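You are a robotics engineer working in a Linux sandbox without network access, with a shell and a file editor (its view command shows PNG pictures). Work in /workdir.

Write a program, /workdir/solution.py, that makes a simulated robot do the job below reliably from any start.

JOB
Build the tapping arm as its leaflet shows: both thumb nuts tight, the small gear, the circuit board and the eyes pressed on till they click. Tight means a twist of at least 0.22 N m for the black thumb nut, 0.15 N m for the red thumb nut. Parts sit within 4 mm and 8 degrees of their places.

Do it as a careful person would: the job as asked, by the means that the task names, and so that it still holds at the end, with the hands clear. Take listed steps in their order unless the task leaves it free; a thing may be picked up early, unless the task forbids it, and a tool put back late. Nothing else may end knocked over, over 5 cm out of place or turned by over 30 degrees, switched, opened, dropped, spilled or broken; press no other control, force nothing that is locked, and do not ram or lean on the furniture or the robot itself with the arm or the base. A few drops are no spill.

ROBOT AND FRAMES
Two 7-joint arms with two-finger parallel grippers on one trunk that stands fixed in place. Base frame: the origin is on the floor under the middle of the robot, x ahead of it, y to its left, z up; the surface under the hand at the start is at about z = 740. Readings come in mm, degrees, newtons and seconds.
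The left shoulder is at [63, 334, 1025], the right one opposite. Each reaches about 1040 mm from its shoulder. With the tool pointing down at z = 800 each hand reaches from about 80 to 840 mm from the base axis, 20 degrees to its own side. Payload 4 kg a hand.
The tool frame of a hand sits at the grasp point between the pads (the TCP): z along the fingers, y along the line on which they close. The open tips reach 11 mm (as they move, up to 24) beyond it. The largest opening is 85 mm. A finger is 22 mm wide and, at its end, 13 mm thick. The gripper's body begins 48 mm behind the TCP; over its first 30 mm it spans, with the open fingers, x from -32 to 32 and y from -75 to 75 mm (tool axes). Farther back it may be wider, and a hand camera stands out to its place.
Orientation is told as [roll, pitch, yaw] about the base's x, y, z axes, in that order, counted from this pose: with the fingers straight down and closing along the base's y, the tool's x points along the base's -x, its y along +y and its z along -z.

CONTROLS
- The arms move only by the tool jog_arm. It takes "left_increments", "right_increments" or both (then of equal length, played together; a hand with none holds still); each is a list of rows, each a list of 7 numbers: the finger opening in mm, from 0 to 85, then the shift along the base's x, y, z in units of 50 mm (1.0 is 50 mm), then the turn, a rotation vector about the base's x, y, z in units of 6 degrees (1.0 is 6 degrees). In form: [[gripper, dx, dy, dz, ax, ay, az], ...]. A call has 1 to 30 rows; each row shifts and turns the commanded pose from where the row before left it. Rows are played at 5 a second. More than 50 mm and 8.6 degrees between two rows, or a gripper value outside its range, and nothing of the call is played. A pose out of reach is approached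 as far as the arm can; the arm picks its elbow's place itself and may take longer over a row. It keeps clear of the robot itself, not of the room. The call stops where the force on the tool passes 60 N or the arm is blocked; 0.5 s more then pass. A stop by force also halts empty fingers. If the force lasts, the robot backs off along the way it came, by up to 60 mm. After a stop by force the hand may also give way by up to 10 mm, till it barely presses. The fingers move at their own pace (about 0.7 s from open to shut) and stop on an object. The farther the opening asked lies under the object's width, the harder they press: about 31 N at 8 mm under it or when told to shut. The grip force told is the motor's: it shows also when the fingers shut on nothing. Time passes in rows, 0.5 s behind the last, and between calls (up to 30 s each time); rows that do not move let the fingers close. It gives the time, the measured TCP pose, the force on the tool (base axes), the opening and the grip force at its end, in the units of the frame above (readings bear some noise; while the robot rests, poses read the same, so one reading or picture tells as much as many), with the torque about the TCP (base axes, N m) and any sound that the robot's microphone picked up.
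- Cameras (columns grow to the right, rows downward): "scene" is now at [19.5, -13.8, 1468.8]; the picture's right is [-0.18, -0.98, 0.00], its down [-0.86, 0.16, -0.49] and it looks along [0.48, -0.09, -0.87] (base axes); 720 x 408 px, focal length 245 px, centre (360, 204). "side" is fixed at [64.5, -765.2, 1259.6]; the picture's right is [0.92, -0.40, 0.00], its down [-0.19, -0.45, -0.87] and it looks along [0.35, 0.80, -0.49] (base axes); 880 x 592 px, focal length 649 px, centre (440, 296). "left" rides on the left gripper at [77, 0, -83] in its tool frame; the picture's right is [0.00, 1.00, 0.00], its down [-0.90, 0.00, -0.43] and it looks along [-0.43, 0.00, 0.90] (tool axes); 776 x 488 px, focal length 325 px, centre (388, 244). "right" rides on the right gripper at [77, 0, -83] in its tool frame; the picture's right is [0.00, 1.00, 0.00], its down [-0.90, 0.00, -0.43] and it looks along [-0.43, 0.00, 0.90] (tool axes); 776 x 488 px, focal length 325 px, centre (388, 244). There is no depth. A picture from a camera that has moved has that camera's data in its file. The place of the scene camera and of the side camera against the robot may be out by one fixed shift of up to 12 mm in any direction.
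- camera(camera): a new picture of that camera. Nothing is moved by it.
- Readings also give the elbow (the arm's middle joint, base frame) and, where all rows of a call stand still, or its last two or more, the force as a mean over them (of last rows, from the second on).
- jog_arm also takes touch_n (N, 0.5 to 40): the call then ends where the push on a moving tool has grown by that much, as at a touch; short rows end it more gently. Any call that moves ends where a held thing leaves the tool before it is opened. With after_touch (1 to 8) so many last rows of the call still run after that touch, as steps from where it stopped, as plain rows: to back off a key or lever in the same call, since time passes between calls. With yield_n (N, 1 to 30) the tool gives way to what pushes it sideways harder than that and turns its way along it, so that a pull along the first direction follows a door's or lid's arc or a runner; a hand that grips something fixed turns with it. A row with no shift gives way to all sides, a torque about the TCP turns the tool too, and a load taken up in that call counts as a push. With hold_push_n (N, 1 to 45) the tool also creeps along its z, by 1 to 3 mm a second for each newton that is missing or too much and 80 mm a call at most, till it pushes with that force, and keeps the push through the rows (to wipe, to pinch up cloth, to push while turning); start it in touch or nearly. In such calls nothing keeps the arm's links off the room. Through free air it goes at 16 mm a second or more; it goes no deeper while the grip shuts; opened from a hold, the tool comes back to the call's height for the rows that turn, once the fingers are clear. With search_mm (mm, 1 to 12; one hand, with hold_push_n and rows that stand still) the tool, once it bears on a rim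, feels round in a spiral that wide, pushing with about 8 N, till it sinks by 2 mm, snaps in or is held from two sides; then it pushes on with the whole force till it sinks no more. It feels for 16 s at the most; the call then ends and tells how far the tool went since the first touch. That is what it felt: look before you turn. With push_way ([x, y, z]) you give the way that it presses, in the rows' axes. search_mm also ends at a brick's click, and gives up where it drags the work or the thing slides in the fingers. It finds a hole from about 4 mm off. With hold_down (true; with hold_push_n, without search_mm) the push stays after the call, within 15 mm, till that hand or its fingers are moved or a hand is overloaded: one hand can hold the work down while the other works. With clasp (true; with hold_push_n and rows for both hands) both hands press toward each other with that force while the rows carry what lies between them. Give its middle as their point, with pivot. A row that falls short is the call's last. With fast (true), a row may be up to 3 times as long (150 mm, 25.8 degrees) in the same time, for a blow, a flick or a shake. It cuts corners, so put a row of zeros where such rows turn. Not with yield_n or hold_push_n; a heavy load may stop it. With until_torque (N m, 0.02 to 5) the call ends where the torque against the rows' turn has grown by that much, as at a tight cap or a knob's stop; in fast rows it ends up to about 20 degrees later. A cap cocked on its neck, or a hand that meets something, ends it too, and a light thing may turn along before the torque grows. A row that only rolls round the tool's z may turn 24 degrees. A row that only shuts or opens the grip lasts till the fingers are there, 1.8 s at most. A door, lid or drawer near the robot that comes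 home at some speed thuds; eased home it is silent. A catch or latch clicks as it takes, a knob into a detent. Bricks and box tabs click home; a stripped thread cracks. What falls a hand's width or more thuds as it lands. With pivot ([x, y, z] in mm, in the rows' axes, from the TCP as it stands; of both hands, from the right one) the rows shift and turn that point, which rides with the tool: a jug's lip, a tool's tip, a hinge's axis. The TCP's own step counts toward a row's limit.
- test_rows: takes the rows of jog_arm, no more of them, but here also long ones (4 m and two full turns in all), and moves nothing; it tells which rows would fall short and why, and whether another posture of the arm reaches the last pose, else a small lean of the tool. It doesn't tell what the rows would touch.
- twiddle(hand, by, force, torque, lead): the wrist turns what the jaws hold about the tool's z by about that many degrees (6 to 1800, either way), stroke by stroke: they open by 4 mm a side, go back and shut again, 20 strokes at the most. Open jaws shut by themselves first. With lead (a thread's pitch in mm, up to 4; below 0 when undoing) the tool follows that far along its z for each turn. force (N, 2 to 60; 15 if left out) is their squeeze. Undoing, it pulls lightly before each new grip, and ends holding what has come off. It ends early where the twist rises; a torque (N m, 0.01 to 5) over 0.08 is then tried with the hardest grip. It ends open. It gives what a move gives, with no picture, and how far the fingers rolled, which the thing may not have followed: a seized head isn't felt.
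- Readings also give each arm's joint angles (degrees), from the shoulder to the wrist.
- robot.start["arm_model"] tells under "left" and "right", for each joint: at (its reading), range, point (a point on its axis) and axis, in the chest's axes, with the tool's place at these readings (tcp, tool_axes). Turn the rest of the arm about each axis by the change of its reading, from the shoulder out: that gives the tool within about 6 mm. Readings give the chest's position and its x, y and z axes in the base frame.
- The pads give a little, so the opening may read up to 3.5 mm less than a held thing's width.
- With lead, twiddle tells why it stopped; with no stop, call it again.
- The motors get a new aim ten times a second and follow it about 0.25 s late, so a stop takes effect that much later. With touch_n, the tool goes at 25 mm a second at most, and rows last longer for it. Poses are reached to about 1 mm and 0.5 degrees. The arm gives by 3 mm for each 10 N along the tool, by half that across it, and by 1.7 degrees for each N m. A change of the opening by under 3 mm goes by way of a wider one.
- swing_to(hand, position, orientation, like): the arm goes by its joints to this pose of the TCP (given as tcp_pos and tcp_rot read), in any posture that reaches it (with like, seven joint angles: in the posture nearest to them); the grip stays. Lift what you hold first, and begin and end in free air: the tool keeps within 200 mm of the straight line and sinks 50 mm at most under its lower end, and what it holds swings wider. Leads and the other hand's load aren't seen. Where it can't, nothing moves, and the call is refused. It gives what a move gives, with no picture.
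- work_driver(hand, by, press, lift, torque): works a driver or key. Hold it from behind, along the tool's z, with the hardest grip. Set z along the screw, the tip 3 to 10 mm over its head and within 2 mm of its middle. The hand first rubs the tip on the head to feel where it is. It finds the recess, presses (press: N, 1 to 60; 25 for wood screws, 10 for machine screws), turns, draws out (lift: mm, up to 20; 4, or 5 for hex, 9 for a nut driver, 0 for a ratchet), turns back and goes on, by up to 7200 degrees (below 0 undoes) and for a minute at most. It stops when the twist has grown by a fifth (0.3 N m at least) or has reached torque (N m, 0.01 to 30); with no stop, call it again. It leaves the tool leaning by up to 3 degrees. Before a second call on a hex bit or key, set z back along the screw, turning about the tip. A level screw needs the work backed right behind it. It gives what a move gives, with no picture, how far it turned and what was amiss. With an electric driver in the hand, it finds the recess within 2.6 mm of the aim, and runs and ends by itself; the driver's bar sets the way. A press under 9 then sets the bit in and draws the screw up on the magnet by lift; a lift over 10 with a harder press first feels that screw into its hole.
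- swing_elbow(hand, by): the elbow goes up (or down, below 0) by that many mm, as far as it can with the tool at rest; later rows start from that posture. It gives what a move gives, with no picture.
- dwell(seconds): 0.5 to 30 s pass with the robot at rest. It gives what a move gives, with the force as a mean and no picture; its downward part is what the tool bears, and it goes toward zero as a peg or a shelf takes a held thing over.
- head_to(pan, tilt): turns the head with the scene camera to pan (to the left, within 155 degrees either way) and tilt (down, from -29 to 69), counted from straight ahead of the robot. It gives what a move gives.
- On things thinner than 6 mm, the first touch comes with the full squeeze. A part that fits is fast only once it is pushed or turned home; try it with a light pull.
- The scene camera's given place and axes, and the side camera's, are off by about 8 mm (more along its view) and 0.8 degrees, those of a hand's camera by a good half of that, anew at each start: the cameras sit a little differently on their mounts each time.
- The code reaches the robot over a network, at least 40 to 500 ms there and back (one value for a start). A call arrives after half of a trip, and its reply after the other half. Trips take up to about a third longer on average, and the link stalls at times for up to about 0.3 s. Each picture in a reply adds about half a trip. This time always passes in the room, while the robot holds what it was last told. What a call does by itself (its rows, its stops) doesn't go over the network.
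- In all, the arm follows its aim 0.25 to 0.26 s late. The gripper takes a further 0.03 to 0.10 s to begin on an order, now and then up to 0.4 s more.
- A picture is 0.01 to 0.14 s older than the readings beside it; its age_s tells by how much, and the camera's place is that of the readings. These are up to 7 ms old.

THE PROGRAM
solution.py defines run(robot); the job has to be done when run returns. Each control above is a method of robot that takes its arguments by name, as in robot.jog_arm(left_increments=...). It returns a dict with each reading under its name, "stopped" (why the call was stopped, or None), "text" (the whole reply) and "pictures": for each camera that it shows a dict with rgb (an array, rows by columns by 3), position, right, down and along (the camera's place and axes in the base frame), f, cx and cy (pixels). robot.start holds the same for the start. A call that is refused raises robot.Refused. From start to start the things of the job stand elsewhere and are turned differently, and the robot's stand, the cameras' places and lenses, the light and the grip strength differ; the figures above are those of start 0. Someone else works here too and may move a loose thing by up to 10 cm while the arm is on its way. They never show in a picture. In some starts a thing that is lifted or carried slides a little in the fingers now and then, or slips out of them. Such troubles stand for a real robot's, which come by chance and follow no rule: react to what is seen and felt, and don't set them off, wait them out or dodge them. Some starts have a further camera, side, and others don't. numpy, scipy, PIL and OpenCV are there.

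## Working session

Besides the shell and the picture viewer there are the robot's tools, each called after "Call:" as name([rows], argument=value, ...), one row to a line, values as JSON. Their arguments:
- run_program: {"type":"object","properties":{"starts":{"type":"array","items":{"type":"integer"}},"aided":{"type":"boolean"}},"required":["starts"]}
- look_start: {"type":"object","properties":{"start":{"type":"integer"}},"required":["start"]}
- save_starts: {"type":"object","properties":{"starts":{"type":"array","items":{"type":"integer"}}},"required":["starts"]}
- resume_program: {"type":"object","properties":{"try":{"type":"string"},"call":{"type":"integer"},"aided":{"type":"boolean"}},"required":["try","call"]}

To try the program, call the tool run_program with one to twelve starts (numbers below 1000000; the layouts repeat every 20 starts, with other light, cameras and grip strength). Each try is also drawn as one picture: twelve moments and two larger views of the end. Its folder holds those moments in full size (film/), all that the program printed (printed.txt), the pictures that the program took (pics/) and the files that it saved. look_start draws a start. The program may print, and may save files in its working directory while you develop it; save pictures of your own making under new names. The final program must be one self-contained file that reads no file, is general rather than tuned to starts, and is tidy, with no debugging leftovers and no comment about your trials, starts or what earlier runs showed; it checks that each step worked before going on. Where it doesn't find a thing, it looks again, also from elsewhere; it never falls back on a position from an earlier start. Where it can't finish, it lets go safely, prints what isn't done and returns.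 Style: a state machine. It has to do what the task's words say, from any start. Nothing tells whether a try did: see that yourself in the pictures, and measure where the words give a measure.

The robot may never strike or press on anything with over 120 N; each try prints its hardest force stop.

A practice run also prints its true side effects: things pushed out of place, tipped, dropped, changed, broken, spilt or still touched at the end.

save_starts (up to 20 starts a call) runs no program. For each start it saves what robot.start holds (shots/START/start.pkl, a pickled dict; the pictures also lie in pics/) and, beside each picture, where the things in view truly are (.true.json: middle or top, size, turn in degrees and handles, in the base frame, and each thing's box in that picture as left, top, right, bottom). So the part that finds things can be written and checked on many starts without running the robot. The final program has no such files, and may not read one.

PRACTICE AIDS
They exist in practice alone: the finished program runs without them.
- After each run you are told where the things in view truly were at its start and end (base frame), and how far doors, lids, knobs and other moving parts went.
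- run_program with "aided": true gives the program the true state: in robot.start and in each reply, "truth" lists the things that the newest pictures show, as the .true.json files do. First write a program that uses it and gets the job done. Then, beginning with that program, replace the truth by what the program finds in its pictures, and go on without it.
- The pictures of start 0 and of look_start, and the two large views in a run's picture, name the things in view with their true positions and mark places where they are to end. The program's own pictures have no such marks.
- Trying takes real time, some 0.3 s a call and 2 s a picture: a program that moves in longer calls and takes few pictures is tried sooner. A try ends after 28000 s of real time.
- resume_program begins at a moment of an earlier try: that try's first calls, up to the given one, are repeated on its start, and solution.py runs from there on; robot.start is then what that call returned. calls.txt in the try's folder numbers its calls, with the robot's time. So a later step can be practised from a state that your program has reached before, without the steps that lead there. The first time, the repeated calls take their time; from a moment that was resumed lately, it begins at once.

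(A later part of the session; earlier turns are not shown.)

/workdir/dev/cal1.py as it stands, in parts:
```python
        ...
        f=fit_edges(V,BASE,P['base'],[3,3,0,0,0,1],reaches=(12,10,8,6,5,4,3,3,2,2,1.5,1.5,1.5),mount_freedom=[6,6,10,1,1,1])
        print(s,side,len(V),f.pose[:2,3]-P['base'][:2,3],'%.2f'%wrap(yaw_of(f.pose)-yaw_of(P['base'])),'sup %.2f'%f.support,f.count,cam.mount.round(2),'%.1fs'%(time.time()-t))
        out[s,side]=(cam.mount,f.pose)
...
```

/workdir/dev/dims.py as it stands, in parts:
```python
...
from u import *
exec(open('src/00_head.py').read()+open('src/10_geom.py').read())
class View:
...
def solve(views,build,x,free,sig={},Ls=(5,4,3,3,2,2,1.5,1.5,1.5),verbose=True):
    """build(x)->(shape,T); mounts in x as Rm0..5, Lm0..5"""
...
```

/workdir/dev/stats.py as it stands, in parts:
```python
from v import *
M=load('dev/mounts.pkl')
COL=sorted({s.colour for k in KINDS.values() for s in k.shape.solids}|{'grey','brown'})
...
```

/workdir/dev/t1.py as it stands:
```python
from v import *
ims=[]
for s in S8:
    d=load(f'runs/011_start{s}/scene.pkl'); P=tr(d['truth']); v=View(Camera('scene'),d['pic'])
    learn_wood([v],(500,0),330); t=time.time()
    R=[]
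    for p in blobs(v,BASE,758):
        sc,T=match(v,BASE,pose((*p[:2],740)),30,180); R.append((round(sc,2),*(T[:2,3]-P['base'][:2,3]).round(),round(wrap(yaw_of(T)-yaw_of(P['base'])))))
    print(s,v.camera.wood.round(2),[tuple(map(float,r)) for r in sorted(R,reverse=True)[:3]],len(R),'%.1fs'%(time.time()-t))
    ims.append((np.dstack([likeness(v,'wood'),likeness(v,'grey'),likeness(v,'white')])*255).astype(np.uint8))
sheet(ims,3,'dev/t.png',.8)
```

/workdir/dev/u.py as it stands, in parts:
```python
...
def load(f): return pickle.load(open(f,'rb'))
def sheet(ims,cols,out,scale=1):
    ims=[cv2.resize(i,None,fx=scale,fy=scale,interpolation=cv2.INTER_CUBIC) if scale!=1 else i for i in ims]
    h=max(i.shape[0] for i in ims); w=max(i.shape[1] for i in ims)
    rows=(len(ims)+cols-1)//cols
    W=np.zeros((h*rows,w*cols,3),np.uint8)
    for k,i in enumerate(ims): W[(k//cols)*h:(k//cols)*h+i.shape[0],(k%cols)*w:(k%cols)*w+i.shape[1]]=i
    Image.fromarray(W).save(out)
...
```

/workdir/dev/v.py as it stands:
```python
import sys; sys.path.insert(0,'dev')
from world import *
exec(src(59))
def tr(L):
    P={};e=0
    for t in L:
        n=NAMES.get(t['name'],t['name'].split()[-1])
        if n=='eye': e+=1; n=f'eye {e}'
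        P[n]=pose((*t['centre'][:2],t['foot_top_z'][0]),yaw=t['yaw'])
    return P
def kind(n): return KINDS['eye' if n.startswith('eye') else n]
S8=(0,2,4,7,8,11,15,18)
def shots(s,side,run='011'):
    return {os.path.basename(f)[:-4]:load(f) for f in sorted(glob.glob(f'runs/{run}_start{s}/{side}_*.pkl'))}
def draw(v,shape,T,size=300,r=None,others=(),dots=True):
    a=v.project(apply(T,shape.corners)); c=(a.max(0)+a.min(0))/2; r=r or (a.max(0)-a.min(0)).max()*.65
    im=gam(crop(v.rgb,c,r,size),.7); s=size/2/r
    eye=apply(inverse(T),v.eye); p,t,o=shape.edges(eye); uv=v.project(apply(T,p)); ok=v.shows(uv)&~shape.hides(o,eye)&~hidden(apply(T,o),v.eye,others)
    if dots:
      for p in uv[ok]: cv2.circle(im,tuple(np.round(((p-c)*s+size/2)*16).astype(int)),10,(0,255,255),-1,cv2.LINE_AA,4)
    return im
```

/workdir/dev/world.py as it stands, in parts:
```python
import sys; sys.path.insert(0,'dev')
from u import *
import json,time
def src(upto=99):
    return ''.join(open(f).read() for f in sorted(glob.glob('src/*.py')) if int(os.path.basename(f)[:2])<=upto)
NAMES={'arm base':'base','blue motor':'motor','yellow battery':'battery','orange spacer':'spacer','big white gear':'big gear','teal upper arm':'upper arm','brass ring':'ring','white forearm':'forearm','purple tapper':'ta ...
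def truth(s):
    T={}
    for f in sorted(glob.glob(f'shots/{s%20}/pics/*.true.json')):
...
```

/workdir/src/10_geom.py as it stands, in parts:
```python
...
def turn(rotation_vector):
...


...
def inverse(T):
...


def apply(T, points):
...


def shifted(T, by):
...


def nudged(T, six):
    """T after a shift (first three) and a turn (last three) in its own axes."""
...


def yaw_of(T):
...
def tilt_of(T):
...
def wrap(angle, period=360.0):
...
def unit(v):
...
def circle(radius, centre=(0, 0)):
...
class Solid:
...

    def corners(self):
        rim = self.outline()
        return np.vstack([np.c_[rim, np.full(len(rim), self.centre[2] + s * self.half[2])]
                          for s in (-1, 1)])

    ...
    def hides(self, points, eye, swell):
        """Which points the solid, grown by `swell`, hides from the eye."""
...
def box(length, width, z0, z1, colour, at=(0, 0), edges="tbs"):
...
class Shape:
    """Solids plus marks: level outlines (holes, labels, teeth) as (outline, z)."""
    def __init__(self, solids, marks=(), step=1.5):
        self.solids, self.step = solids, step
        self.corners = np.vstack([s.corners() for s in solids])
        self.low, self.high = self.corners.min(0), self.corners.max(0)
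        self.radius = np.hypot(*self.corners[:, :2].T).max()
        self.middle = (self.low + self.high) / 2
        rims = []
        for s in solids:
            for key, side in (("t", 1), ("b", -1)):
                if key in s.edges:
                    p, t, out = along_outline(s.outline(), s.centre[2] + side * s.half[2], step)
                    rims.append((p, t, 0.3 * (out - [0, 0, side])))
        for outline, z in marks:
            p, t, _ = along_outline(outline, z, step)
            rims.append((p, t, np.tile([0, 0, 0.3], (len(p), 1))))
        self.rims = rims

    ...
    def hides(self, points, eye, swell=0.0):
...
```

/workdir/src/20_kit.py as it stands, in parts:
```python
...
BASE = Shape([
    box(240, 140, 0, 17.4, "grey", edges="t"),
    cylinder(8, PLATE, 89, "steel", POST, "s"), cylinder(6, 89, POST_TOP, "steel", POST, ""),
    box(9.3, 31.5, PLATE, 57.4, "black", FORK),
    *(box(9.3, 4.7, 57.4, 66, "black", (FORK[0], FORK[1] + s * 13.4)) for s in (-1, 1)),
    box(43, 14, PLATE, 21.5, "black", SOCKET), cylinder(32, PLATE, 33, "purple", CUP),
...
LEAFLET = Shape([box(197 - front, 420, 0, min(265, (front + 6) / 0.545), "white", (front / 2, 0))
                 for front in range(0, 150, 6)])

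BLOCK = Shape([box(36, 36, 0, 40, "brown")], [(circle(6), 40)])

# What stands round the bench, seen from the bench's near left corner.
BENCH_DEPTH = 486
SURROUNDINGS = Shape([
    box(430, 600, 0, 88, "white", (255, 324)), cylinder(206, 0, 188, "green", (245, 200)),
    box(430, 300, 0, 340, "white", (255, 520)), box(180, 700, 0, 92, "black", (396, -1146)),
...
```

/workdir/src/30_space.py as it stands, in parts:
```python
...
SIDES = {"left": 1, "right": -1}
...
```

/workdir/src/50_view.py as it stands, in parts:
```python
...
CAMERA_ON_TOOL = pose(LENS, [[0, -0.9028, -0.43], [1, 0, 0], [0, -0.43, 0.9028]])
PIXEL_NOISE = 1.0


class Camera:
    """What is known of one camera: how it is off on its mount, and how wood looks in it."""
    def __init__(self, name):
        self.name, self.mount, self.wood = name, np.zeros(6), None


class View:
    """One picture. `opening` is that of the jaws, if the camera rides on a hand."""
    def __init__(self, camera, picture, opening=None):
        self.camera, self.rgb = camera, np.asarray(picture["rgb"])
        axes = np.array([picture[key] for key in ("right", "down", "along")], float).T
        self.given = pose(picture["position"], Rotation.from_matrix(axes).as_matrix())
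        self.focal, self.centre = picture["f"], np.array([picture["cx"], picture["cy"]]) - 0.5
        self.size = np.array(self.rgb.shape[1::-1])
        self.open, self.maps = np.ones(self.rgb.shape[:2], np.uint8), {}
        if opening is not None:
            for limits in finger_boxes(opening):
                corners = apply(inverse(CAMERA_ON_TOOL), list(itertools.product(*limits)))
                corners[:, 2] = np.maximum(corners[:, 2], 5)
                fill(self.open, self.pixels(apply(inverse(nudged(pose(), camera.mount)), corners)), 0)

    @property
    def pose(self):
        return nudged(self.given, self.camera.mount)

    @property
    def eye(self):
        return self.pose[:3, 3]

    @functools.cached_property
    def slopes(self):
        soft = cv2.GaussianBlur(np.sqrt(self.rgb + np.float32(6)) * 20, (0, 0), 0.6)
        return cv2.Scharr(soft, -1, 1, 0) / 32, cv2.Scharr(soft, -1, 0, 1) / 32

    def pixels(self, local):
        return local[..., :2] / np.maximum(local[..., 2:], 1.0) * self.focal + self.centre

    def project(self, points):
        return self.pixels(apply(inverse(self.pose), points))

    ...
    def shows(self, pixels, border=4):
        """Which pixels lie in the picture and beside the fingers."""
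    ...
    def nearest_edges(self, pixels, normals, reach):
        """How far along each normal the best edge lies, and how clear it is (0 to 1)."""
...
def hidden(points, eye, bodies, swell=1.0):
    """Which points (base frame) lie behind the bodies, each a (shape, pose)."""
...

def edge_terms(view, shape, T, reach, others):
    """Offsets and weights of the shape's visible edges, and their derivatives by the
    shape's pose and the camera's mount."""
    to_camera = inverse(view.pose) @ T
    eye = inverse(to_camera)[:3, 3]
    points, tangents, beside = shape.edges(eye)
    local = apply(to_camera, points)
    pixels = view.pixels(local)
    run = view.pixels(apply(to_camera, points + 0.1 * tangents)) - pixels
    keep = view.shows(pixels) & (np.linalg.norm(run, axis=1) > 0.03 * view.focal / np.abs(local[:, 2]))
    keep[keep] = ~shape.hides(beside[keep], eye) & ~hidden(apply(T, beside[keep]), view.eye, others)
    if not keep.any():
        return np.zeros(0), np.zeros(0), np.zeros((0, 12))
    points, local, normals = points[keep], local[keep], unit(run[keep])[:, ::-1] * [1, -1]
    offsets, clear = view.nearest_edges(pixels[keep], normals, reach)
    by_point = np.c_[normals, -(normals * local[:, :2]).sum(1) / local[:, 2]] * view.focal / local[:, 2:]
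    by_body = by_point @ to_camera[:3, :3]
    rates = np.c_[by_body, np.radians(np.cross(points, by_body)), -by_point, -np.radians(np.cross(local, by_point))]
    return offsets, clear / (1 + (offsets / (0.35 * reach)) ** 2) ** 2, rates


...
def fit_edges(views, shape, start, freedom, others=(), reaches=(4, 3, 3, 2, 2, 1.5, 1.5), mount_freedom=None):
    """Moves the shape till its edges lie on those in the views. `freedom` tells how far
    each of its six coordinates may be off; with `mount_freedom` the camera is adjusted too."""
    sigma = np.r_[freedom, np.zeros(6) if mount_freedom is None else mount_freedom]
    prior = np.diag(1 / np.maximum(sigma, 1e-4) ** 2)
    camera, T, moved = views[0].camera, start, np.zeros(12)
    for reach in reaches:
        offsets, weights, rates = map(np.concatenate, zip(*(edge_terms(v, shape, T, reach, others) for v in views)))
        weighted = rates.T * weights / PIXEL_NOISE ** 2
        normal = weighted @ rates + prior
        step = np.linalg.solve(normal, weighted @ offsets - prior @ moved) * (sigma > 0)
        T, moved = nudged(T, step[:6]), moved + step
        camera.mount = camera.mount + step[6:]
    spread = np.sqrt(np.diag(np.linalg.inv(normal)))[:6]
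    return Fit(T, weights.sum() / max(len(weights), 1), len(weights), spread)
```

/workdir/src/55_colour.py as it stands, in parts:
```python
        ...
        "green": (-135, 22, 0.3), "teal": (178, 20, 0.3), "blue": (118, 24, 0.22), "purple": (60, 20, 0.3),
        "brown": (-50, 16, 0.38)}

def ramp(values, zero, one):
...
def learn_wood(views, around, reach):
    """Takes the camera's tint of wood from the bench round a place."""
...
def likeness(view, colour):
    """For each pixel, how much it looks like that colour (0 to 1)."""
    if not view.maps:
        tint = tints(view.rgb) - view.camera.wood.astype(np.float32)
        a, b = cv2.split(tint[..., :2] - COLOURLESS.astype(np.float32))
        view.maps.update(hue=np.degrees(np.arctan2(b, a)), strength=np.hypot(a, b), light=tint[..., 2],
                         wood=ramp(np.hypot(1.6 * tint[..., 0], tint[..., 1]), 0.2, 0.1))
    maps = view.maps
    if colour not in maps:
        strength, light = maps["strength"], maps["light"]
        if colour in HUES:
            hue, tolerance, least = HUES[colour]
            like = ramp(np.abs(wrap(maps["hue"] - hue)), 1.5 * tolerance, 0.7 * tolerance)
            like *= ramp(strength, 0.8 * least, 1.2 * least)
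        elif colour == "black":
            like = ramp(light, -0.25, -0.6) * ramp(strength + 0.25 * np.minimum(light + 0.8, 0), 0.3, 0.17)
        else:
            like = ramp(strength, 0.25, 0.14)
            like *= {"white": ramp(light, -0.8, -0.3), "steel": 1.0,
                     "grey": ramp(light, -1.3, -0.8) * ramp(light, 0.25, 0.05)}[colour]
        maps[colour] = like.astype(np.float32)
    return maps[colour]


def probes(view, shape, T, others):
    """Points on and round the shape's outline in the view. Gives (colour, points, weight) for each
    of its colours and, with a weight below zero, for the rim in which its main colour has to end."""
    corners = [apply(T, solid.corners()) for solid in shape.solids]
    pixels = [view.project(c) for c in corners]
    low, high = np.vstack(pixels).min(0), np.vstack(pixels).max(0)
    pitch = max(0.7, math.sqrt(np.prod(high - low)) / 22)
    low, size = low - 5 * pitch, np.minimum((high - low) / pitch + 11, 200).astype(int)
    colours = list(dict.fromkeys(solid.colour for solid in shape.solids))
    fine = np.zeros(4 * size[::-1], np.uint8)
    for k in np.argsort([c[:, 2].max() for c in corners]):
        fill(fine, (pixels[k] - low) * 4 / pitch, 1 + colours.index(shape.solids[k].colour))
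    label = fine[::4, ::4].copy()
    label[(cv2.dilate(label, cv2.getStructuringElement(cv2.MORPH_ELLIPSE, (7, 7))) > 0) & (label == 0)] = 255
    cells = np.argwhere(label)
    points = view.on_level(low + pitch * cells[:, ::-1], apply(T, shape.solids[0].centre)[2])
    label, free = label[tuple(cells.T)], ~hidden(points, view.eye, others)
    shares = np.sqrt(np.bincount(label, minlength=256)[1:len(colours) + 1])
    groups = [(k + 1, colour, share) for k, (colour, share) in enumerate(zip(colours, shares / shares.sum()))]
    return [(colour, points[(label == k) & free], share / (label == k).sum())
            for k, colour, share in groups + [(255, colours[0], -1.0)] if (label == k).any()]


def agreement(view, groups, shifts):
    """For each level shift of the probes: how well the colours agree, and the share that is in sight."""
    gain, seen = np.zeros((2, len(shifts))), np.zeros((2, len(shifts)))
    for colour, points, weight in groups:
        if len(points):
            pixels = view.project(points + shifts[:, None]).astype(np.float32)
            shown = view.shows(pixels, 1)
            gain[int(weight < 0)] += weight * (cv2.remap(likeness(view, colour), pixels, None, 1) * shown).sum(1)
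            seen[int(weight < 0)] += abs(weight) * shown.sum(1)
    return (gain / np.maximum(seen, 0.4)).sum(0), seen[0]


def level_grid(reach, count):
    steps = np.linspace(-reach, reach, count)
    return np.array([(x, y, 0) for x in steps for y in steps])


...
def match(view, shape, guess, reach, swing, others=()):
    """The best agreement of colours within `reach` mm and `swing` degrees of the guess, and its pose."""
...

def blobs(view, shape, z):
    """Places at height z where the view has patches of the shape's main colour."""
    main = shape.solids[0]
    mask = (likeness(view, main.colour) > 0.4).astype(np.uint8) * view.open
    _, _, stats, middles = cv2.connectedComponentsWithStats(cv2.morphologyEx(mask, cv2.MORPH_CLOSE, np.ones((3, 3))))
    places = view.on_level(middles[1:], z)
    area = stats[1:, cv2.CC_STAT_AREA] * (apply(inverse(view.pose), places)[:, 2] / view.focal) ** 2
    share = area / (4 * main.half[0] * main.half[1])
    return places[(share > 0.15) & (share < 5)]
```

View /workdir/dev/t.png

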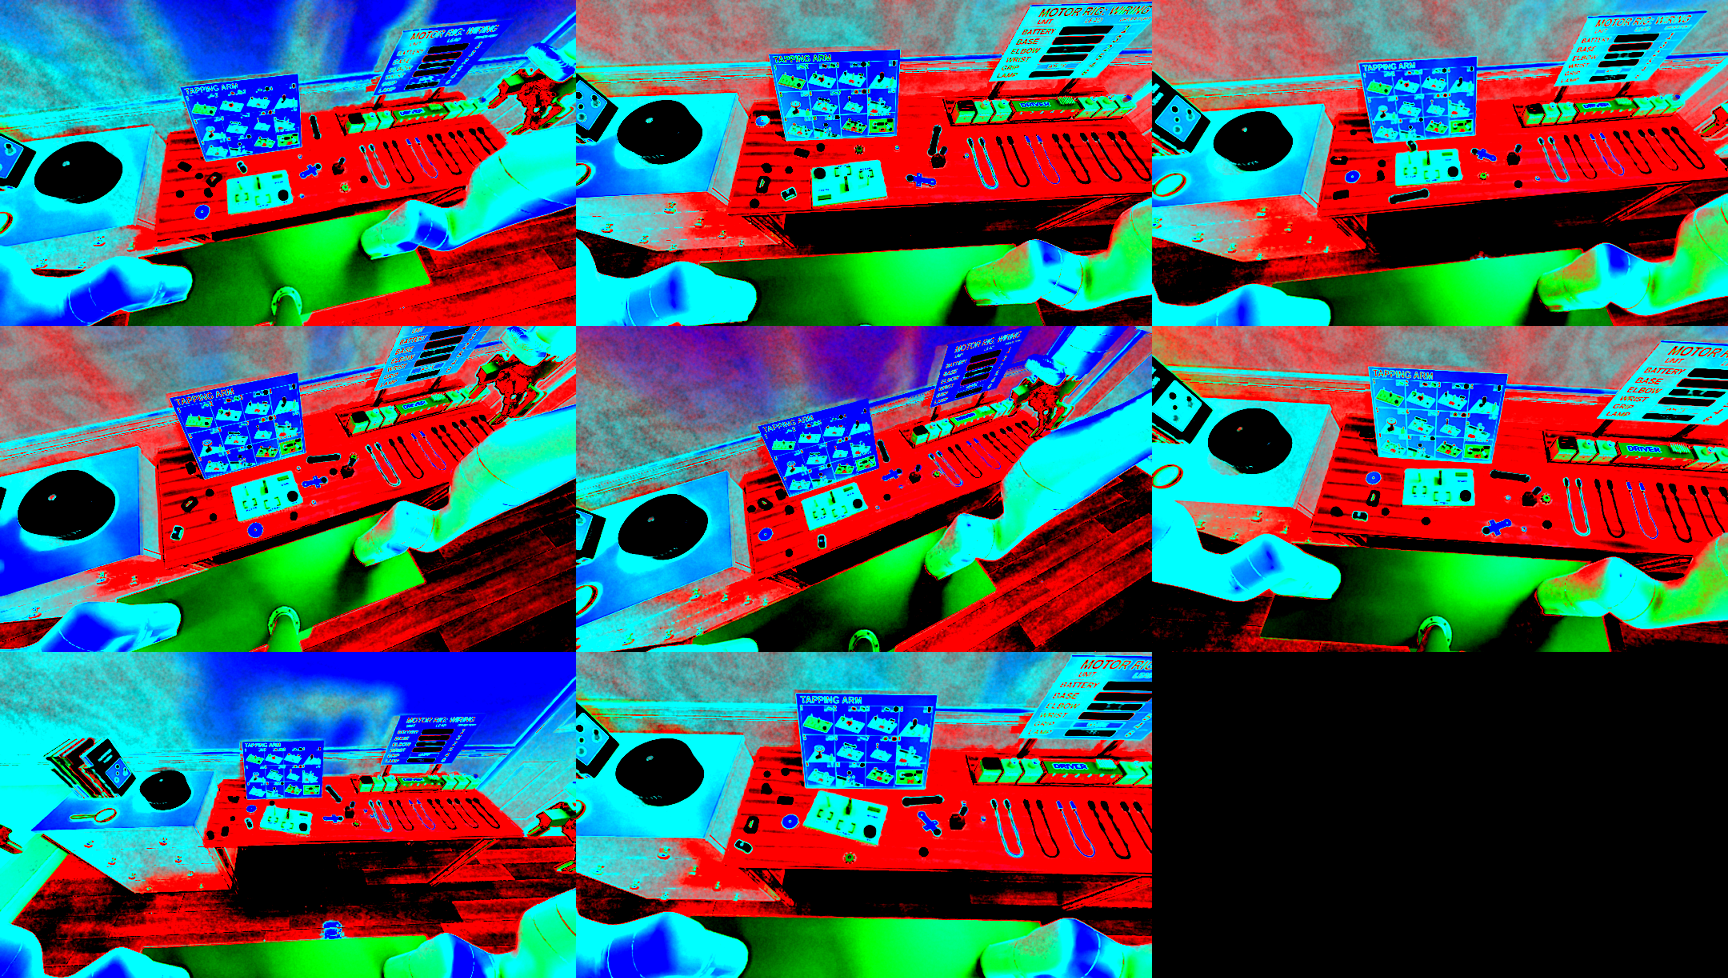

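```bash
cd /workdir && python - <<'E'
s=open('src/50_view.py').read()
s=s.replace('self.name, self.mount, self.wood = name, np.zeros(6), None','self.name, self.mount, self.wood = name, pose(), None')
s=s.replace('self.pixels(apply(inverse(nudged(pose(), camera.mount)), corners))','self.pixels(apply(inverse(camera.mount), corners))')
s=s.replace('return nudged(self.given, self.camera.mount)','return self.given @ self.camera.mount')
s=s.replace('camera.mount = camera.mount + step[6:]','camera.mount = nudged(camera.mount, step[6:])')
s=s.replace('self.open, self.maps = np.ones(self.rgb.shape[:2], np.uint8), {}','self.open, self.maps = np.ones(self.rgb.shape[:2], np.float32), {}')
old=s[s.index('def edge_terms'):]
new='''def visible_edges(view, shape, T, others):
    """Points on the shape's edges (its own frame) that the view shows, and their tangents."""
    eye = apply(inverse(T), view.eye)
    points, tangents, beside = shape.edges(eye)
    keep = view.shows(view.project(apply(T, points)))
    keep &= np.linalg.norm(np.cross(unit(points - eye), tangents), axis=1) > 0.3
    keep[keep] = ~shape.hides(beside[keep], eye) & ~hidden(apply(T, beside[keep]), view.eye, others)
    return points[keep], tangents[keep]


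def edge_terms(view, points, tangents, T, reach):
    """Offsets and weights of edge points, and how the offsets change with the shape's
    pose and with the camera's mount."""
    to_camera = inverse(view.pose) @ T
    local = apply(to_camera, points)
    pixels = view.pixels(local)
    normals = unit(view.pixels(apply(to_camera, points + 0.1 * tangents)) - pixels)[:, ::-1] * [1, -1]
    offsets, clear = view.nearest_edges(pixels, normals, reach)
    by_point = np.c_[normals, -(normals * local[:, :2]).sum(1) / local[:, 2]] * view.focal / local[:, 2:]
    by_body = by_point @ to_camera[:3, :3]
    rates = np.c_[by_body, np.radians(np.cross(points, by_body)), -by_point, -np.radians(np.cross(local, by_point))]
    return offsets, clear / (1 + (offsets / (0.35 * reach)) ** 2) ** 2, rates


@dataclasses.dataclass
class Fit:
    """A fitted pose, the share of the edges that were found there, and how far each coordinate is in doubt."""

    pose: np.ndarray
    support: float
    doubt: np.ndarray


def fit_edges(views, shape, start, freedom, others=(), reaches=(4, 3, 3, 2, 2, 1.5, 1.5), mount_freedom=(0,) * 6):
    """Moves the shape till its edges lie on those in the views. `freedom` tells how far
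    each of its six coordinates may be off; with `mount_freedom` the camera is adjusted too."""
    sigma = np.r_[freedom, mount_freedom]
    prior = np.diag(1 / np.maximum(sigma, 1e-4) ** 2)
    camera, T, moved = views[0].camera, start, np.zeros(12)
    edges = [(view, *visible_edges(view, shape, T, others)) for view in views]
    edges = [seen for seen in edges if len(seen[1]) > 8]
    if not edges:
        return Fit(start, 0.0, sigma[:6])
    for reach in reaches:
        offsets, weights, rates = map(np.concatenate, zip(*(edge_terms(*seen, T, reach) for seen in edges)))
        normal = rates.T * weights @ rates + prior
        step = np.linalg.solve(normal, rates.T @ (weights * offsets) - prior @ moved) * (sigma > 0)
        T, moved = nudged(T, step[:6]), moved + step
        camera.mount = nudged(camera.mount, step[6:])
    return Fit(T, weights.mean(), np.sqrt(np.diag(np.linalg.inv(normal)))[:6])
'''
s=s.replace(old,new).replace('PIXEL_NOISE = 1.0\n','')
open('src/50_view.py','w').write(s)

s=open('src/55_colour.py').read()
s=s.replace("maps[colour] = like.astype(np.float32)","maps[colour] = like.astype(np.float32) * view.open")
s=s.replace("wood=ramp(np.hypot(1.6 * tint[..., 0], tint[..., 1]), 0.2, 0.1))","wood=ramp(np.hypot(1.6 * tint[..., 0], tint[..., 1]), 0.2, 0.1) * view.open)")
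old=s[s.index('def agreement'):s.index('def level_grid')]
new='''def sample(image, pixels):
    return cv2.remap(image, pixels.astype(np.float32), None, cv2.INTER_LINEAR)


def agreement(view, groups, shifts):
    """For each level shift of the probes: how well the colours agree, and the share that is in sight."""
    gain, seen = np.zeros((2, len(shifts))), np.zeros((2, len(shifts)))
    to_camera = inverse(view.pose)
    moves = (shifts @ to_camera[:3, :3].T).astype(np.float32)[:, None]
    for colour, points, weight in groups:
        if len(points):
            pixels = view.pixels(apply(to_camera, points).astype(np.float32) + moves)
            gain[int(weight < 0)] += weight * sample(likeness(view, colour), pixels).sum(1)
            seen[int(weight < 0)] += abs(weight) * sample(view.open, pixels).sum(1)
    return (gain / np.maximum(seen, 0.4)).sum(0), seen[0]


'''
s=s.replace(old,new)
old=s[s.index('def blobs'):]
new='''def patches(view, shape, z, low, high, count):
    """Places at height z, between two corners, where the shape's main colour stands out most."""
    main = shape.solids[0]
    cell = main.half[:2].min() / 4
    xs, ys = (np.arange(a, b, cell) for a, b in zip(low, high))
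    grid = np.stack(np.broadcast_arrays(xs[:, None], ys, z + main.centre[2] + main.half[2] / 2), -1)
    plan = sample(likeness(view, main.colour), view.project(grid))
    wide = 1.2 * shape.radius / cell
    standing_out = cv2.GaussianBlur(plan, (0, 0), 2.5) - 0.8 * cv2.GaussianBlur(plan, (0, 0), wide)
    places = []
    while len(places) < count and standing_out.max() > 0.08:
        i, j = np.unravel_index(standing_out.argmax(), plan.shape)
        places.append((xs[i], ys[j], z))
        cv2.circle(standing_out, (int(j), int(i)), int(wide), 0, -1)
    return places
'''
s=s.replace(old,new)
open('src/55_colour.py','w').write(s)
s=open('src/10_geom.py').read()
s=s.replace('''    def corners(self):
        rim''','''    @functools.cached_property
    def corners(self):
        rim''').replace('s.corners()','s.corners')
open('src/10_geom.py','w').write(s)
E
sed -i 's/solid\.corners()/solid.corners/' src/*.py
sed -i 's/for p in blobs(v,BASE,758):/for p in patches(v,BASE,740,(150,-500),(950,500),4):/; s/30,180)/45,180)/' dev/t1.py && python dev/t1.py && python -m cProfile -s tottime dev/t1.py | grep -A12 tottime
```

```text
0 [ 0.3  -0.48  4.54] [(0.91, -6.0, 6.0, 0.0), (0.13, 40.0, 497.0, 147.0), (0.09, 168.0, 437.0, 55.0)] 4 6.5s
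2 [ 0.26 -0.45  4.86] [(0.9, -15.0, -1.0, 1.0), (0.45, 260.0, -568.0, -6.0), (0.18, 51.0, 505.0, -12.0)] 4 6.7s
4 [ 0.28 -0.48  4.96] [(0.86, -13.0, -7.0, -2.0), (0.18, 302.0, 500.0, 179.0), (0.15, 465.0, -163.0, 151.0)] 4 6.8s
7 [ 0.28 -0.45  4.92] [(0.89, -15.0, 16.0, -1.0), (0.34, 195.0, -123.0, -1.0), (0.15, 282.0, 525.0, 180.0)] 4 6.7s
8 [ 0.24 -0.44  4.55] [(0.84, 4.0, -0.0, 2.0), (0.14, 35.0, 420.0, 92.0), (0.1, 234.0, 442.0, 129.0)] 4 5.7s
11 [ 0.24 -0.45  4.98] [(0.88, -6.0, 17.0, 0.0), (0.41, 191.0, -488.0, 163.0), (0.32, 181.0, -84.0, -1.0)] 4 5.5s
15 [ 0.3  -0.48  4.65] [(0.85, -16.0, -9.0, -1.0), (0.3, 259.0, -139.0, 97.0), (0.14, -217.0, 414.0, -160.0)] 4 5.1s
18 [ 0.29 -0.45  4.72] [(0.87, -7.0, 0.0, -1.0), (0.17, 430.0, 95.0, -146.0), (0.16, -21.0, 456.0, 157.0)] 4 6.3s
   ncalls  tottime  percall  cumtime  percall filename:lineno(function)
   113616   13.140    0.000   13.140    0.000 <string>:676(pixels)
     4544    9.073    0.002   28.663    0.006 <string>:865(agreement)
    45448    5.242    0.000    5.242    0.000 {remap}
     4544    3.315    0.001   16.906    0.004 <string>:838(probes)
   209040    2.484    0.000    2.602    0.000 <string>:34(apply)
   211687    1.673    0.000    1.673    0.000 {method 'reduce' of 'numpy.ufunc' objects}
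    95440    1.107    0.000    2.551    0.000 <string>:30(inverse)
   168464    0.998    0.000    0.998    0.000 {method 'astype' of 'numpy.ndarray' objects}
    90880    0.954    0.000    3.387    0.000 <string>:710(fill)
   109248    0.735    0.000    1.789    0.000 <string>:13(pose)
    91099    0.687    0.000    0.687    0.000 _methods.py:98(_clip)
   109256    0.634    0.000    0.872    0.000 _twodim_base_impl.py:176(eye)
```

```bash
cd /workdir && cat > dev/t2.py <<'E'
from v import *
ims=[]
for s in S8:
    d=load(f'runs/011_start{s}/scene.pkl'); P=tr(d['truth']); v=View(Camera('scene'),d['pic'])
    learn_wood([v],(500,0),330); C=np.r_[P['tapper'][:2,3]+[-150,710],740]
    xs=C[0]+np.arange(550,-200,-2.5); ys=C[1]+np.arange(200,-400,-2.5)
    g=np.stack(np.broadcast_arrays(xs[:,None],ys,740.),-1); uv=v.project(g)
    likeness(v,'wood'); m=v.maps
    st=np.dstack([ramp(m['strength'],0.1,0.4),ramp(m['hue'],-90,-30),ramp(m['light'],-1.5,.3)])
    ims.append(np.vstack([gam(sample(v.rgb,uv)),(sample(st.astype(np.float32),uv)*255).astype(np.uint8)]))
sheet(ims,8,'dev/t.png',1)
E
python dev/t2.py
```

```text
(no output)
```

View /workdir/dev/t.png

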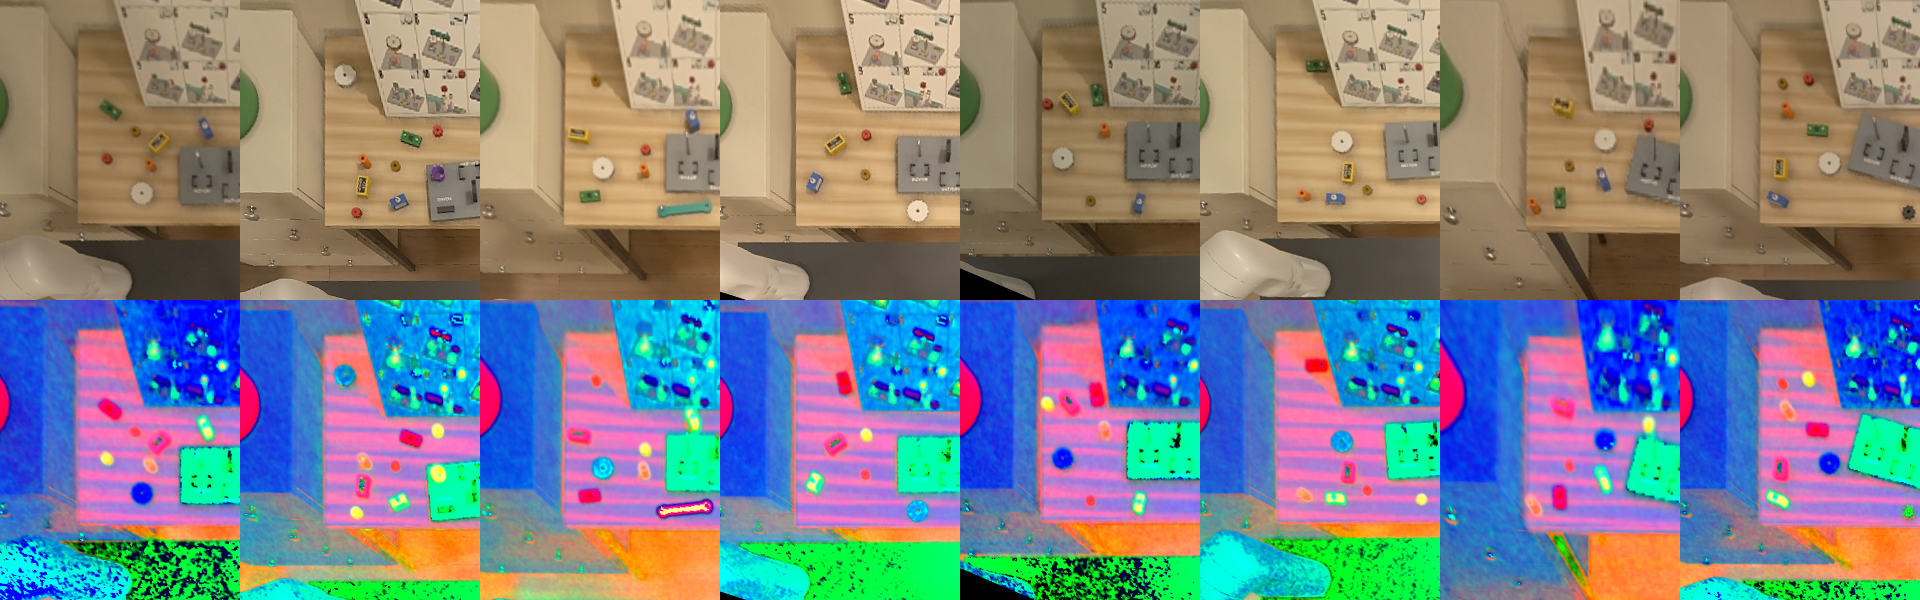

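```bash
cd /workdir && python - <<'E'
s=open('src/55_colour.py').read()
s=s.replace('''        view.maps.update(hue=np.degrees(np.arctan2(b, a)), strength=np.hypot(a, b), light=tint[..., 2],
                         wood=ramp(np.hypot(1.6 * tint[..., 0], tint[..., 1]), 0.2, 0.1) * view.open)
''','''        view.maps.update(hue=np.degrees(np.arctan2(b, a)), strength=np.hypot(a, b), light=tint[..., 2])
''')
s=s.replace('''"brown": (-50, 16, 0.38)}''','''"brown": (-50, 16, 0.38), "wood": (-65, 15, 0.235)}''')
s=s.replace('''            like *= ramp(strength, 0.8 * least, 1.2 * least)
''','''            like *= ramp(strength, 0.8 * least, 1.2 * least) * (ramp(light, -1.1, -0.6) if colour == "wood" else 1)
''')
open('src/55_colour.py','w').write(s)
E
cat > dev/t2.py <<'E'
from v import *
ims=[]
for s in (15,8,0):
    d=load(f'runs/011_start{s}/scene.pkl'); P=tr(d['truth']); v=View(Camera('scene'),d['pic'])
    learn_wood([v],(500,0),330); C=np.r_[P['tapper'][:2,3]+[-150,710],740]
    xs=C[0]+np.arange(600,-100,-2.); ys=C[1]+np.arange(100,-1800,-2.)
    g=np.stack(np.broadcast_arrays(xs[:,None],ys,740.),-1); uv=v.project(g)
    ims+=[gam(sample(v.rgb,uv)),(np.dstack([sample(likeness(v,c),uv) for c in ('wood','white','white')])*255).astype(np.uint8)]
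sheet(ims,2,'dev/t.png',1)
for s in range(20):
    t=truth(s); print(s,[round(x) for x in np.array(t['tapper'][:2])+[-150,710]],t.get('leaflet'),end=' ; ')
E
python dev/t2.py
```

```text
0 [205, 420] None ; 1 [355, 370] None ; 2 [305, 420] None ; 3 [205, 270] (592.0, -110.0, 740.0, -90.0) ; 4 [355, 370] None ; 5 [205, 420] (592.0, 40.0, 740.0, -90.0) ; 6 [255, 370] (642.0, -10.0, 740.0, -90.0) ; 7 [205, 320] (592.0, -60.0, 740.0, -90.0) ; 8 [255, 270] (624.0, -116.0, 740.0, -92.0) ; 9 [305, 420] None ; 10 [305, 320] None ; 11 [205, 420] (592.0, 40.0, 740.0, -90.0) ; 12 [305, 320] None ; 13 [355, 370] (742.0, -10.0, 740.0, -90.0) ; 14 [305, 420] None ; 15 [555, 370] None ; 16 [305, 420] None ; 17 [255, 370] (623.0, 3.0, 740.0, -91.0) ; 18 [305, 420] None ; 19 [305, 320] (689.0, -61.0, 740.0, -91.0) ; 
```

View /workdir/dev/t.png

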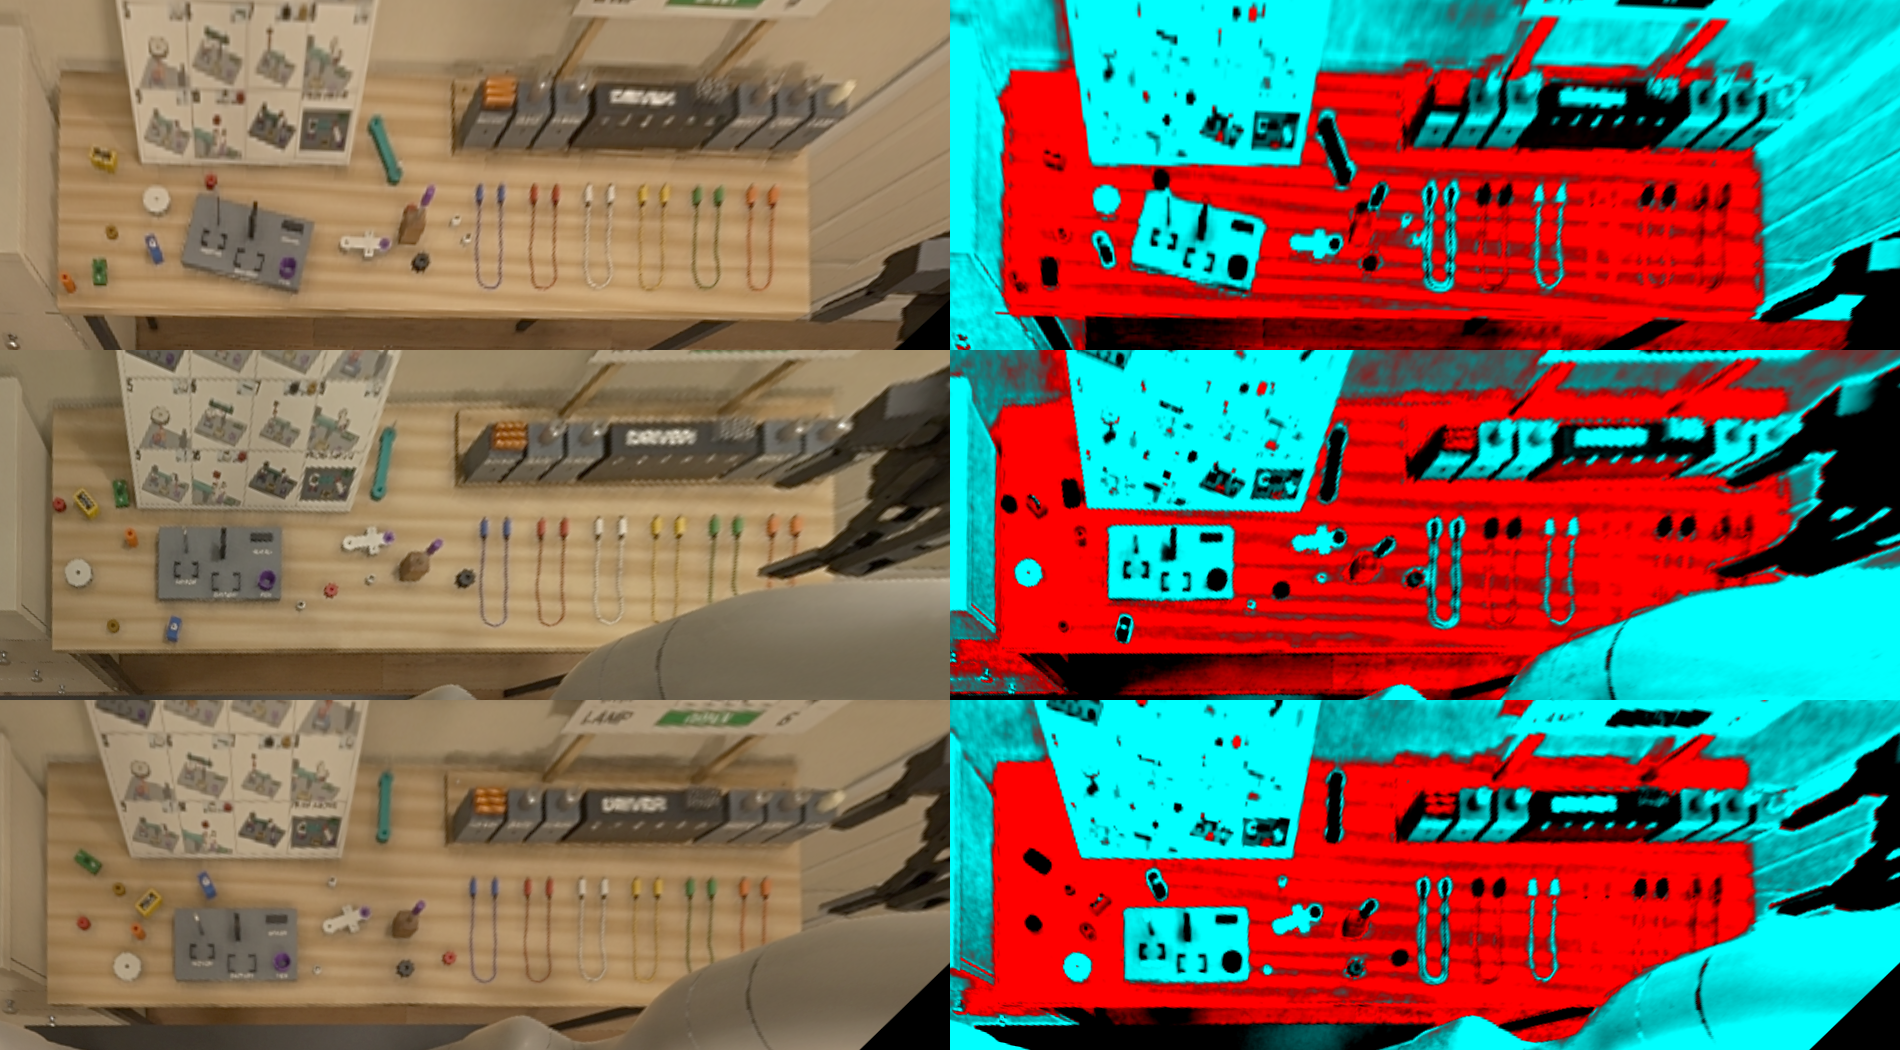

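```bash
cd /workdir && python - <<'E'
s=open('src/55_colour.py').read()
s=s.replace('ramp(light, -1.1, -0.6) if colour == "wood"','ramp(light, -0.7, -0.3) if colour == "wood"')
open('src/55_colour.py','w').write(s)
s=open('src/20_kit.py').read()
s=s.replace('''BLOCK = Shape(''','''FACE = Shape([box(302, 420, -1, 0, "white", (151, 0), "t")], step=4.0)
FACE_ON_LEAFLET = pose((-92, 0, 0), turn([0, -61.4, 0]))

BLOCK = Shape(''')
s=s.replace('''BENCH_DEPTH = 486
''','''BENCH_DEPTH = 486
BENCH = Shape([box(BENCH_DEPTH, 1500, -1, 0, "wood", (BENCH_DEPTH / 2, -750), "t")], step=6.0)
''')
open('src/20_kit.py','w').write(s)
E
cat > dev/t3.py <<'E'
from v import *
out={}
def mnt(c): return np.r_[c.mount[:3,3],np.degrees(Rotation.from_matrix(c.mount[:3,:3]).as_rotvec())].round(1)
def calibrate(V,guess):
    cam=V[0].camera; pts=[];obs=[]
    for v in V:
        sc,T=match(v,BASE,guess,30,5); obs.append(T)
    # least squares on plate corners
    T=guess; P=BASE.solids[0].corners[4:]; px=[v.project(apply(o,P)) for v,o in zip(V,obs)]
    sig=np.array([30,30,1e-3,1e-3,1e-3,5,5,5,8,.6,.6,.6]); x=np.zeros(12)
    def res(x):
        cam.mount=nudged(pose(),x[6:]); return np.r_[np.concatenate([(v.project(apply(nudged(guess,x[:6]),P))-p).ravel() for v,p in zip(V,px)])/2,x/sig]
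    for _ in range(3):
        r=res(x); J=np.array([(res(x+1e-3*e)-r)/1e-3 for e in np.eye(12)]).T; x=x-np.linalg.lstsq(J,r,rcond=None)[0]
    r=res(x); print('   rough',x[6:].round(1),'rms',(r[:-12].std()*2).round(1),end=' ')
    return fit_edges(V,BASE,nudged(guess,x[:6]),[3,3,0,0,0,1],reaches=(6,5,4,4,3,3,2,2,2,1.5,1.5,1.5),mount_freedom=[4,4,8,1,1,1])
for s in S8:
    d=load(f'runs/011_start{s}/scene.pkl'); P=tr(d['truth']); v=View(Camera('scene'),d['pic'])
    learn_wood([v],(500,0),330); C=np.r_[P['tapper'][:2,3]+[-150,710],740]; t=time.time()
    _,B=max((match(v,BASE,pose(p),45,180) for p in patches(v,BASE,740,(150,-500),(950,500),1)),key=lambda r:r[0])
    sb,Bn=match(v,BENCH,pose(B[:3,3]+[-200,400,0]),300,0)
    Bn2=fit_edges([v],BENCH,Bn,[15,15,0,0,0,1],reaches=(6,5,4,3,2)).pose
    sl,F=match(v,FACE,shifted(Bn,[360,-400,0])@FACE_ON_LEAFLET,300,10); Lf=F@inverse(FACE_ON_LEAFLET)
    print(s,'bench %.2f'%sb,(Bn[:2,3]-C[:2]).round(),(Bn2[:2,3]-C[:2]).round(),'leaflet %.2f'%sl,(Lf[:2,3]-C[:2]).round(),round(yaw_of(Lf),1),'base err',(B-P['base'])[:2,3].round(),'%.1fs'%(time.time()-t))
    ALL=[]
    for side in SIDES:
        cam=Camera(side); D=shots(s,side); V=[View(cam,d['pic'],d['width']) for n,d in D.items() if 'base' in n]
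        learn_wood(V,B[:2,3],250); t=time.time(); f=calibrate(V,B)
        print(side,(f.pose[:2,3]-P['base'][:2,3]).round(1),'%.2f'%wrap(yaw_of(f.pose)-yaw_of(P['base'])),'sup %.2f'%f.support,mnt(cam),'%.1fs'%(time.time()-t))
        out[s,side]=(cam.mount,cam.wood,f.pose); ALL+=[View(cam,d['pic'],d['width']) for n,d in D.items()]
    e=f.pose[:3,3]-B[:3,3]
    fl=fit_edges(ALL,FACE,shifted(F,e),[10,10,10,2,2,2],reaches=(12,10,8,6,4,3,2,2)); Lf=fl.pose@inverse(FACE_ON_LEAFLET)
    fb=fit_edges(ALL,BENCH,shifted(Bn2,e),[15,15,0,0,0,1],[(LEAFLET,Lf),(BASE,f.pose)],reaches=(12,10,8,6,4,3,2,2))
    tl=truth(s).get('leaflet')
    print('   leaflet',(Lf[:3,3]-C).round(1),round(yaw_of(Lf),1),round(tilt_of(Lf),1),'sup %.2f'%fl.support,tl and (np.array(tl[:2])-C[:2]),'bench',(fb.pose[:2,3]-C[:2]).round(1),round(yaw_of(fb.pose),2),'sup %.2f'%fb.support)
    out[s,'room']=(Lf,fb.pose)
pickle.dump(out,open('dev/mounts.pkl','wb'))
E
python dev/t3.py
```

```text
0 bench 0.58 [-22.  21.] [-12.  17.] leaflet 0.49 [ 370. -375.] -3.3 base err [-6.  6.] 2.4s
   rough [-3.6  3.2  1.8 -0.5  0.   0.1] rms 1.6 left [1.3 1.1] -0.27 sup 0.48 [-2.4  5.4 -3.4 -0.2 -0.2  0. ] 2.3s
   rough [ 0.8 -0.   0.1 -0.   0.1  0. ] rms 1.3 right [0.1 0.1] -0.78 sup 0.46 [ 1.9  0.2 -1.6 -0.1 -0.2  0.5] 2.4s
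   leaflet [ 377.6 -382.9    7.6] -2.1 1.6 sup 0.31 None bench [-8.1  9.3] 0.28 sup 0.16
2 bench 0.48 [-32.   8.] [-21.  -4.] leaflet 0.54 [ 357. -372.] 9.5 base err [-15.  -1.] 2.4s
   rough [-3.1  0.5  0.   0.1  0.1  0.1] rms 0.8 left [1.3 0.8] 0.72 sup 0.56 [-2.5 -2.8  4.9 -0.3 -0.  -0.4] 2.3s
   rough [-0.3  2.3  0.8 -0.   0.  -0. ] rms 1.3 right [-0.   0.1] 0.17 sup 0.56 [-1.6  6.3 -2.   0.5  0.2  0. ] 2.2s
   leaflet [ 371.9 -371.5    0.1] 9.2 0.5 sup 0.15 None bench [-0.2  0.4] 0.08 sup 0.45
4 bench 0.50 [-23.  -8.] [-22. -11.] leaflet 0.52 [ 377. -397.] 11.4 base err [-13.  -7.] 2.4s
   rough [-1.7 -0.9 -0.1 -0.1 -0.3 -0. ] rms 2.2 left [-1.1  1.2] 0.62 sup 0.58 [-2.8 -1.9  5.9 -0.1  0.1 -0.8] 2.3s
   rough [ 3.9 -0.6 -0.2 -0.1  0.3  0.1] rms 2.3 right [-0.3 -0.3] 0.46 sup 0.33 [ 9.5 -3.5  8.3 -0.  -0.6 -0.5] 2.2s
   leaflet [ 388.6 -390.1    0.5] 11.0 0.6 sup 0.13 None bench [-2.1  2.1] -0.22 sup 0.19
7 bench 0.49 [-8. 33.] [-11.  26.] leaflet 0.55 [ 368. -369.] -1.5 base err [-15.  16.] 2.4s
   rough [ 0.1  2.8  0.6  0.2 -0.2 -0. ] rms 1.7 left [ 0.8 -0.5] -0.73 sup 0.56 [-0.6  4.4 -6.2  0.3 -0.1  0.9] 2.3s
   rough [-1.1  1.5  1.  -0.4  0.4  0.1] rms 2.1 right [-0.   0.6] -0.33 sup 0.56 [ 1.6  0.5  8.4 -0.2 -0.3  0.5] 2.2s
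   leaflet [ 384.1 -382.6   -0.7] -0.9 2.6 sup 0.48 [ 387. -380.] bench [ 1.9 -0.6] -0.25 sup 0.43
8 bench 0.49 [-2.  8.] [-7.  9.] leaflet 0.50 [ 374. -386.] 3.5 base err [ 4. -0.] 2.3s
   rough [ 0.2 -1.8 -1.2  0.4  0.2  0.1] rms 2.0 left [ 0.6 -0.7] 0.43 sup 0.60 [ 1.2 -2.1  0.3  0.4 -0.   0.2] 2.2s
   rough [ 1.2  0.  -0.9  0.5 -0.1 -0.1] rms 2.0 right [-1.4  2.8] 0.45 sup 0.24 [-2.3 -2.5 -6.  -0.1  0.6  0. ] 2.2s
   leaflet [ 371.9 -383.8    0.2] 1.7 2.2 sup 0.20 [ 369. -386.] bench [-10.4   9. ] 0.21 sup 0.15
11 bench 0.52 [-3. 36.] [-1. 26.] leaflet 0.57 [ 380. -364.] -2.7 base err [-6. 17.] 2.4s
   rough [-0.3  6.9  2.9 -0.4  0.2  0. ] rms 1.7 left [ 1.6 -0.2] -1.29 sup 0.59 [-0.6  6.8 -1.8 -0.5 -0.1  1. ] 2.1s
   rough [ 4.4  0.2  0.2 -0.1  0.2  0. ] rms 1.3 right [0.1 0.9] 0.02 sup 0.54 [ 5.3  0.8 -1.5 -0.  -0.2 -0.1] 2.1s
   leaflet [ 387.8 -381.4    0.9] -1.4 1.6 sup 0.32 [ 387. -380.] bench [1.2 0.3] -0.11 sup 0.34
15 bench 0.57 [-16.  -4.] [-14.  -2.] leaflet 0.37 [ 361. -394.] 3.1 base err [-16.  -9.] 2.4s
   rough [-0.  -3.9 -0.6  0.1 -0.5 -0.1] rms 1.2 left [ 1.  -0.8] -0.16 sup 0.45 [ 0.8 -3.  -3.   0.2 -0.8  0.1] 2.2s
   rough [ 1.2  5.9  3.2 -0.4 -0.4 -0.4] rms 1.7 right [0.4 0.3] -0.35 sup 0.51 [-2.5  7.1 -1.2 -0.1  0.1  0.5] 2.2s
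   leaflet [ 380.9 -382.8    2.5] 1.7 3.6 sup 0.38 None bench [ 0.2 -1.8] 0.04 sup 0.59
18 bench 0.52 [-15.  -3.] [-15.   1.] leaflet 0.46 [ 379. -414.] -2.2 base err [-7.  0.] 2.4s
   rough [-1.2 -0.9 -0.4 -0.  -0.   0. ] rms 2.2 left [-0.7 -0.2] 0.71 sup 0.50 [-1.6 -1.2 -5.4 -0.3  0.2 -0.3] 2.3s
   rough [-1.4  2.1  0.9 -0.1  0.1  0.1] rms 1.0 right [ 0.8 -0.3] -0.17 sup 0.47 [-5.3  2.2  3.1  0.1  0.7  0.4] 2.3s
   leaflet [ 386.9 -414.8   -5.6] -1.2 0.9 sup 0.26 None bench [-2.2 -0.6] 0.15 sup 0.17
```

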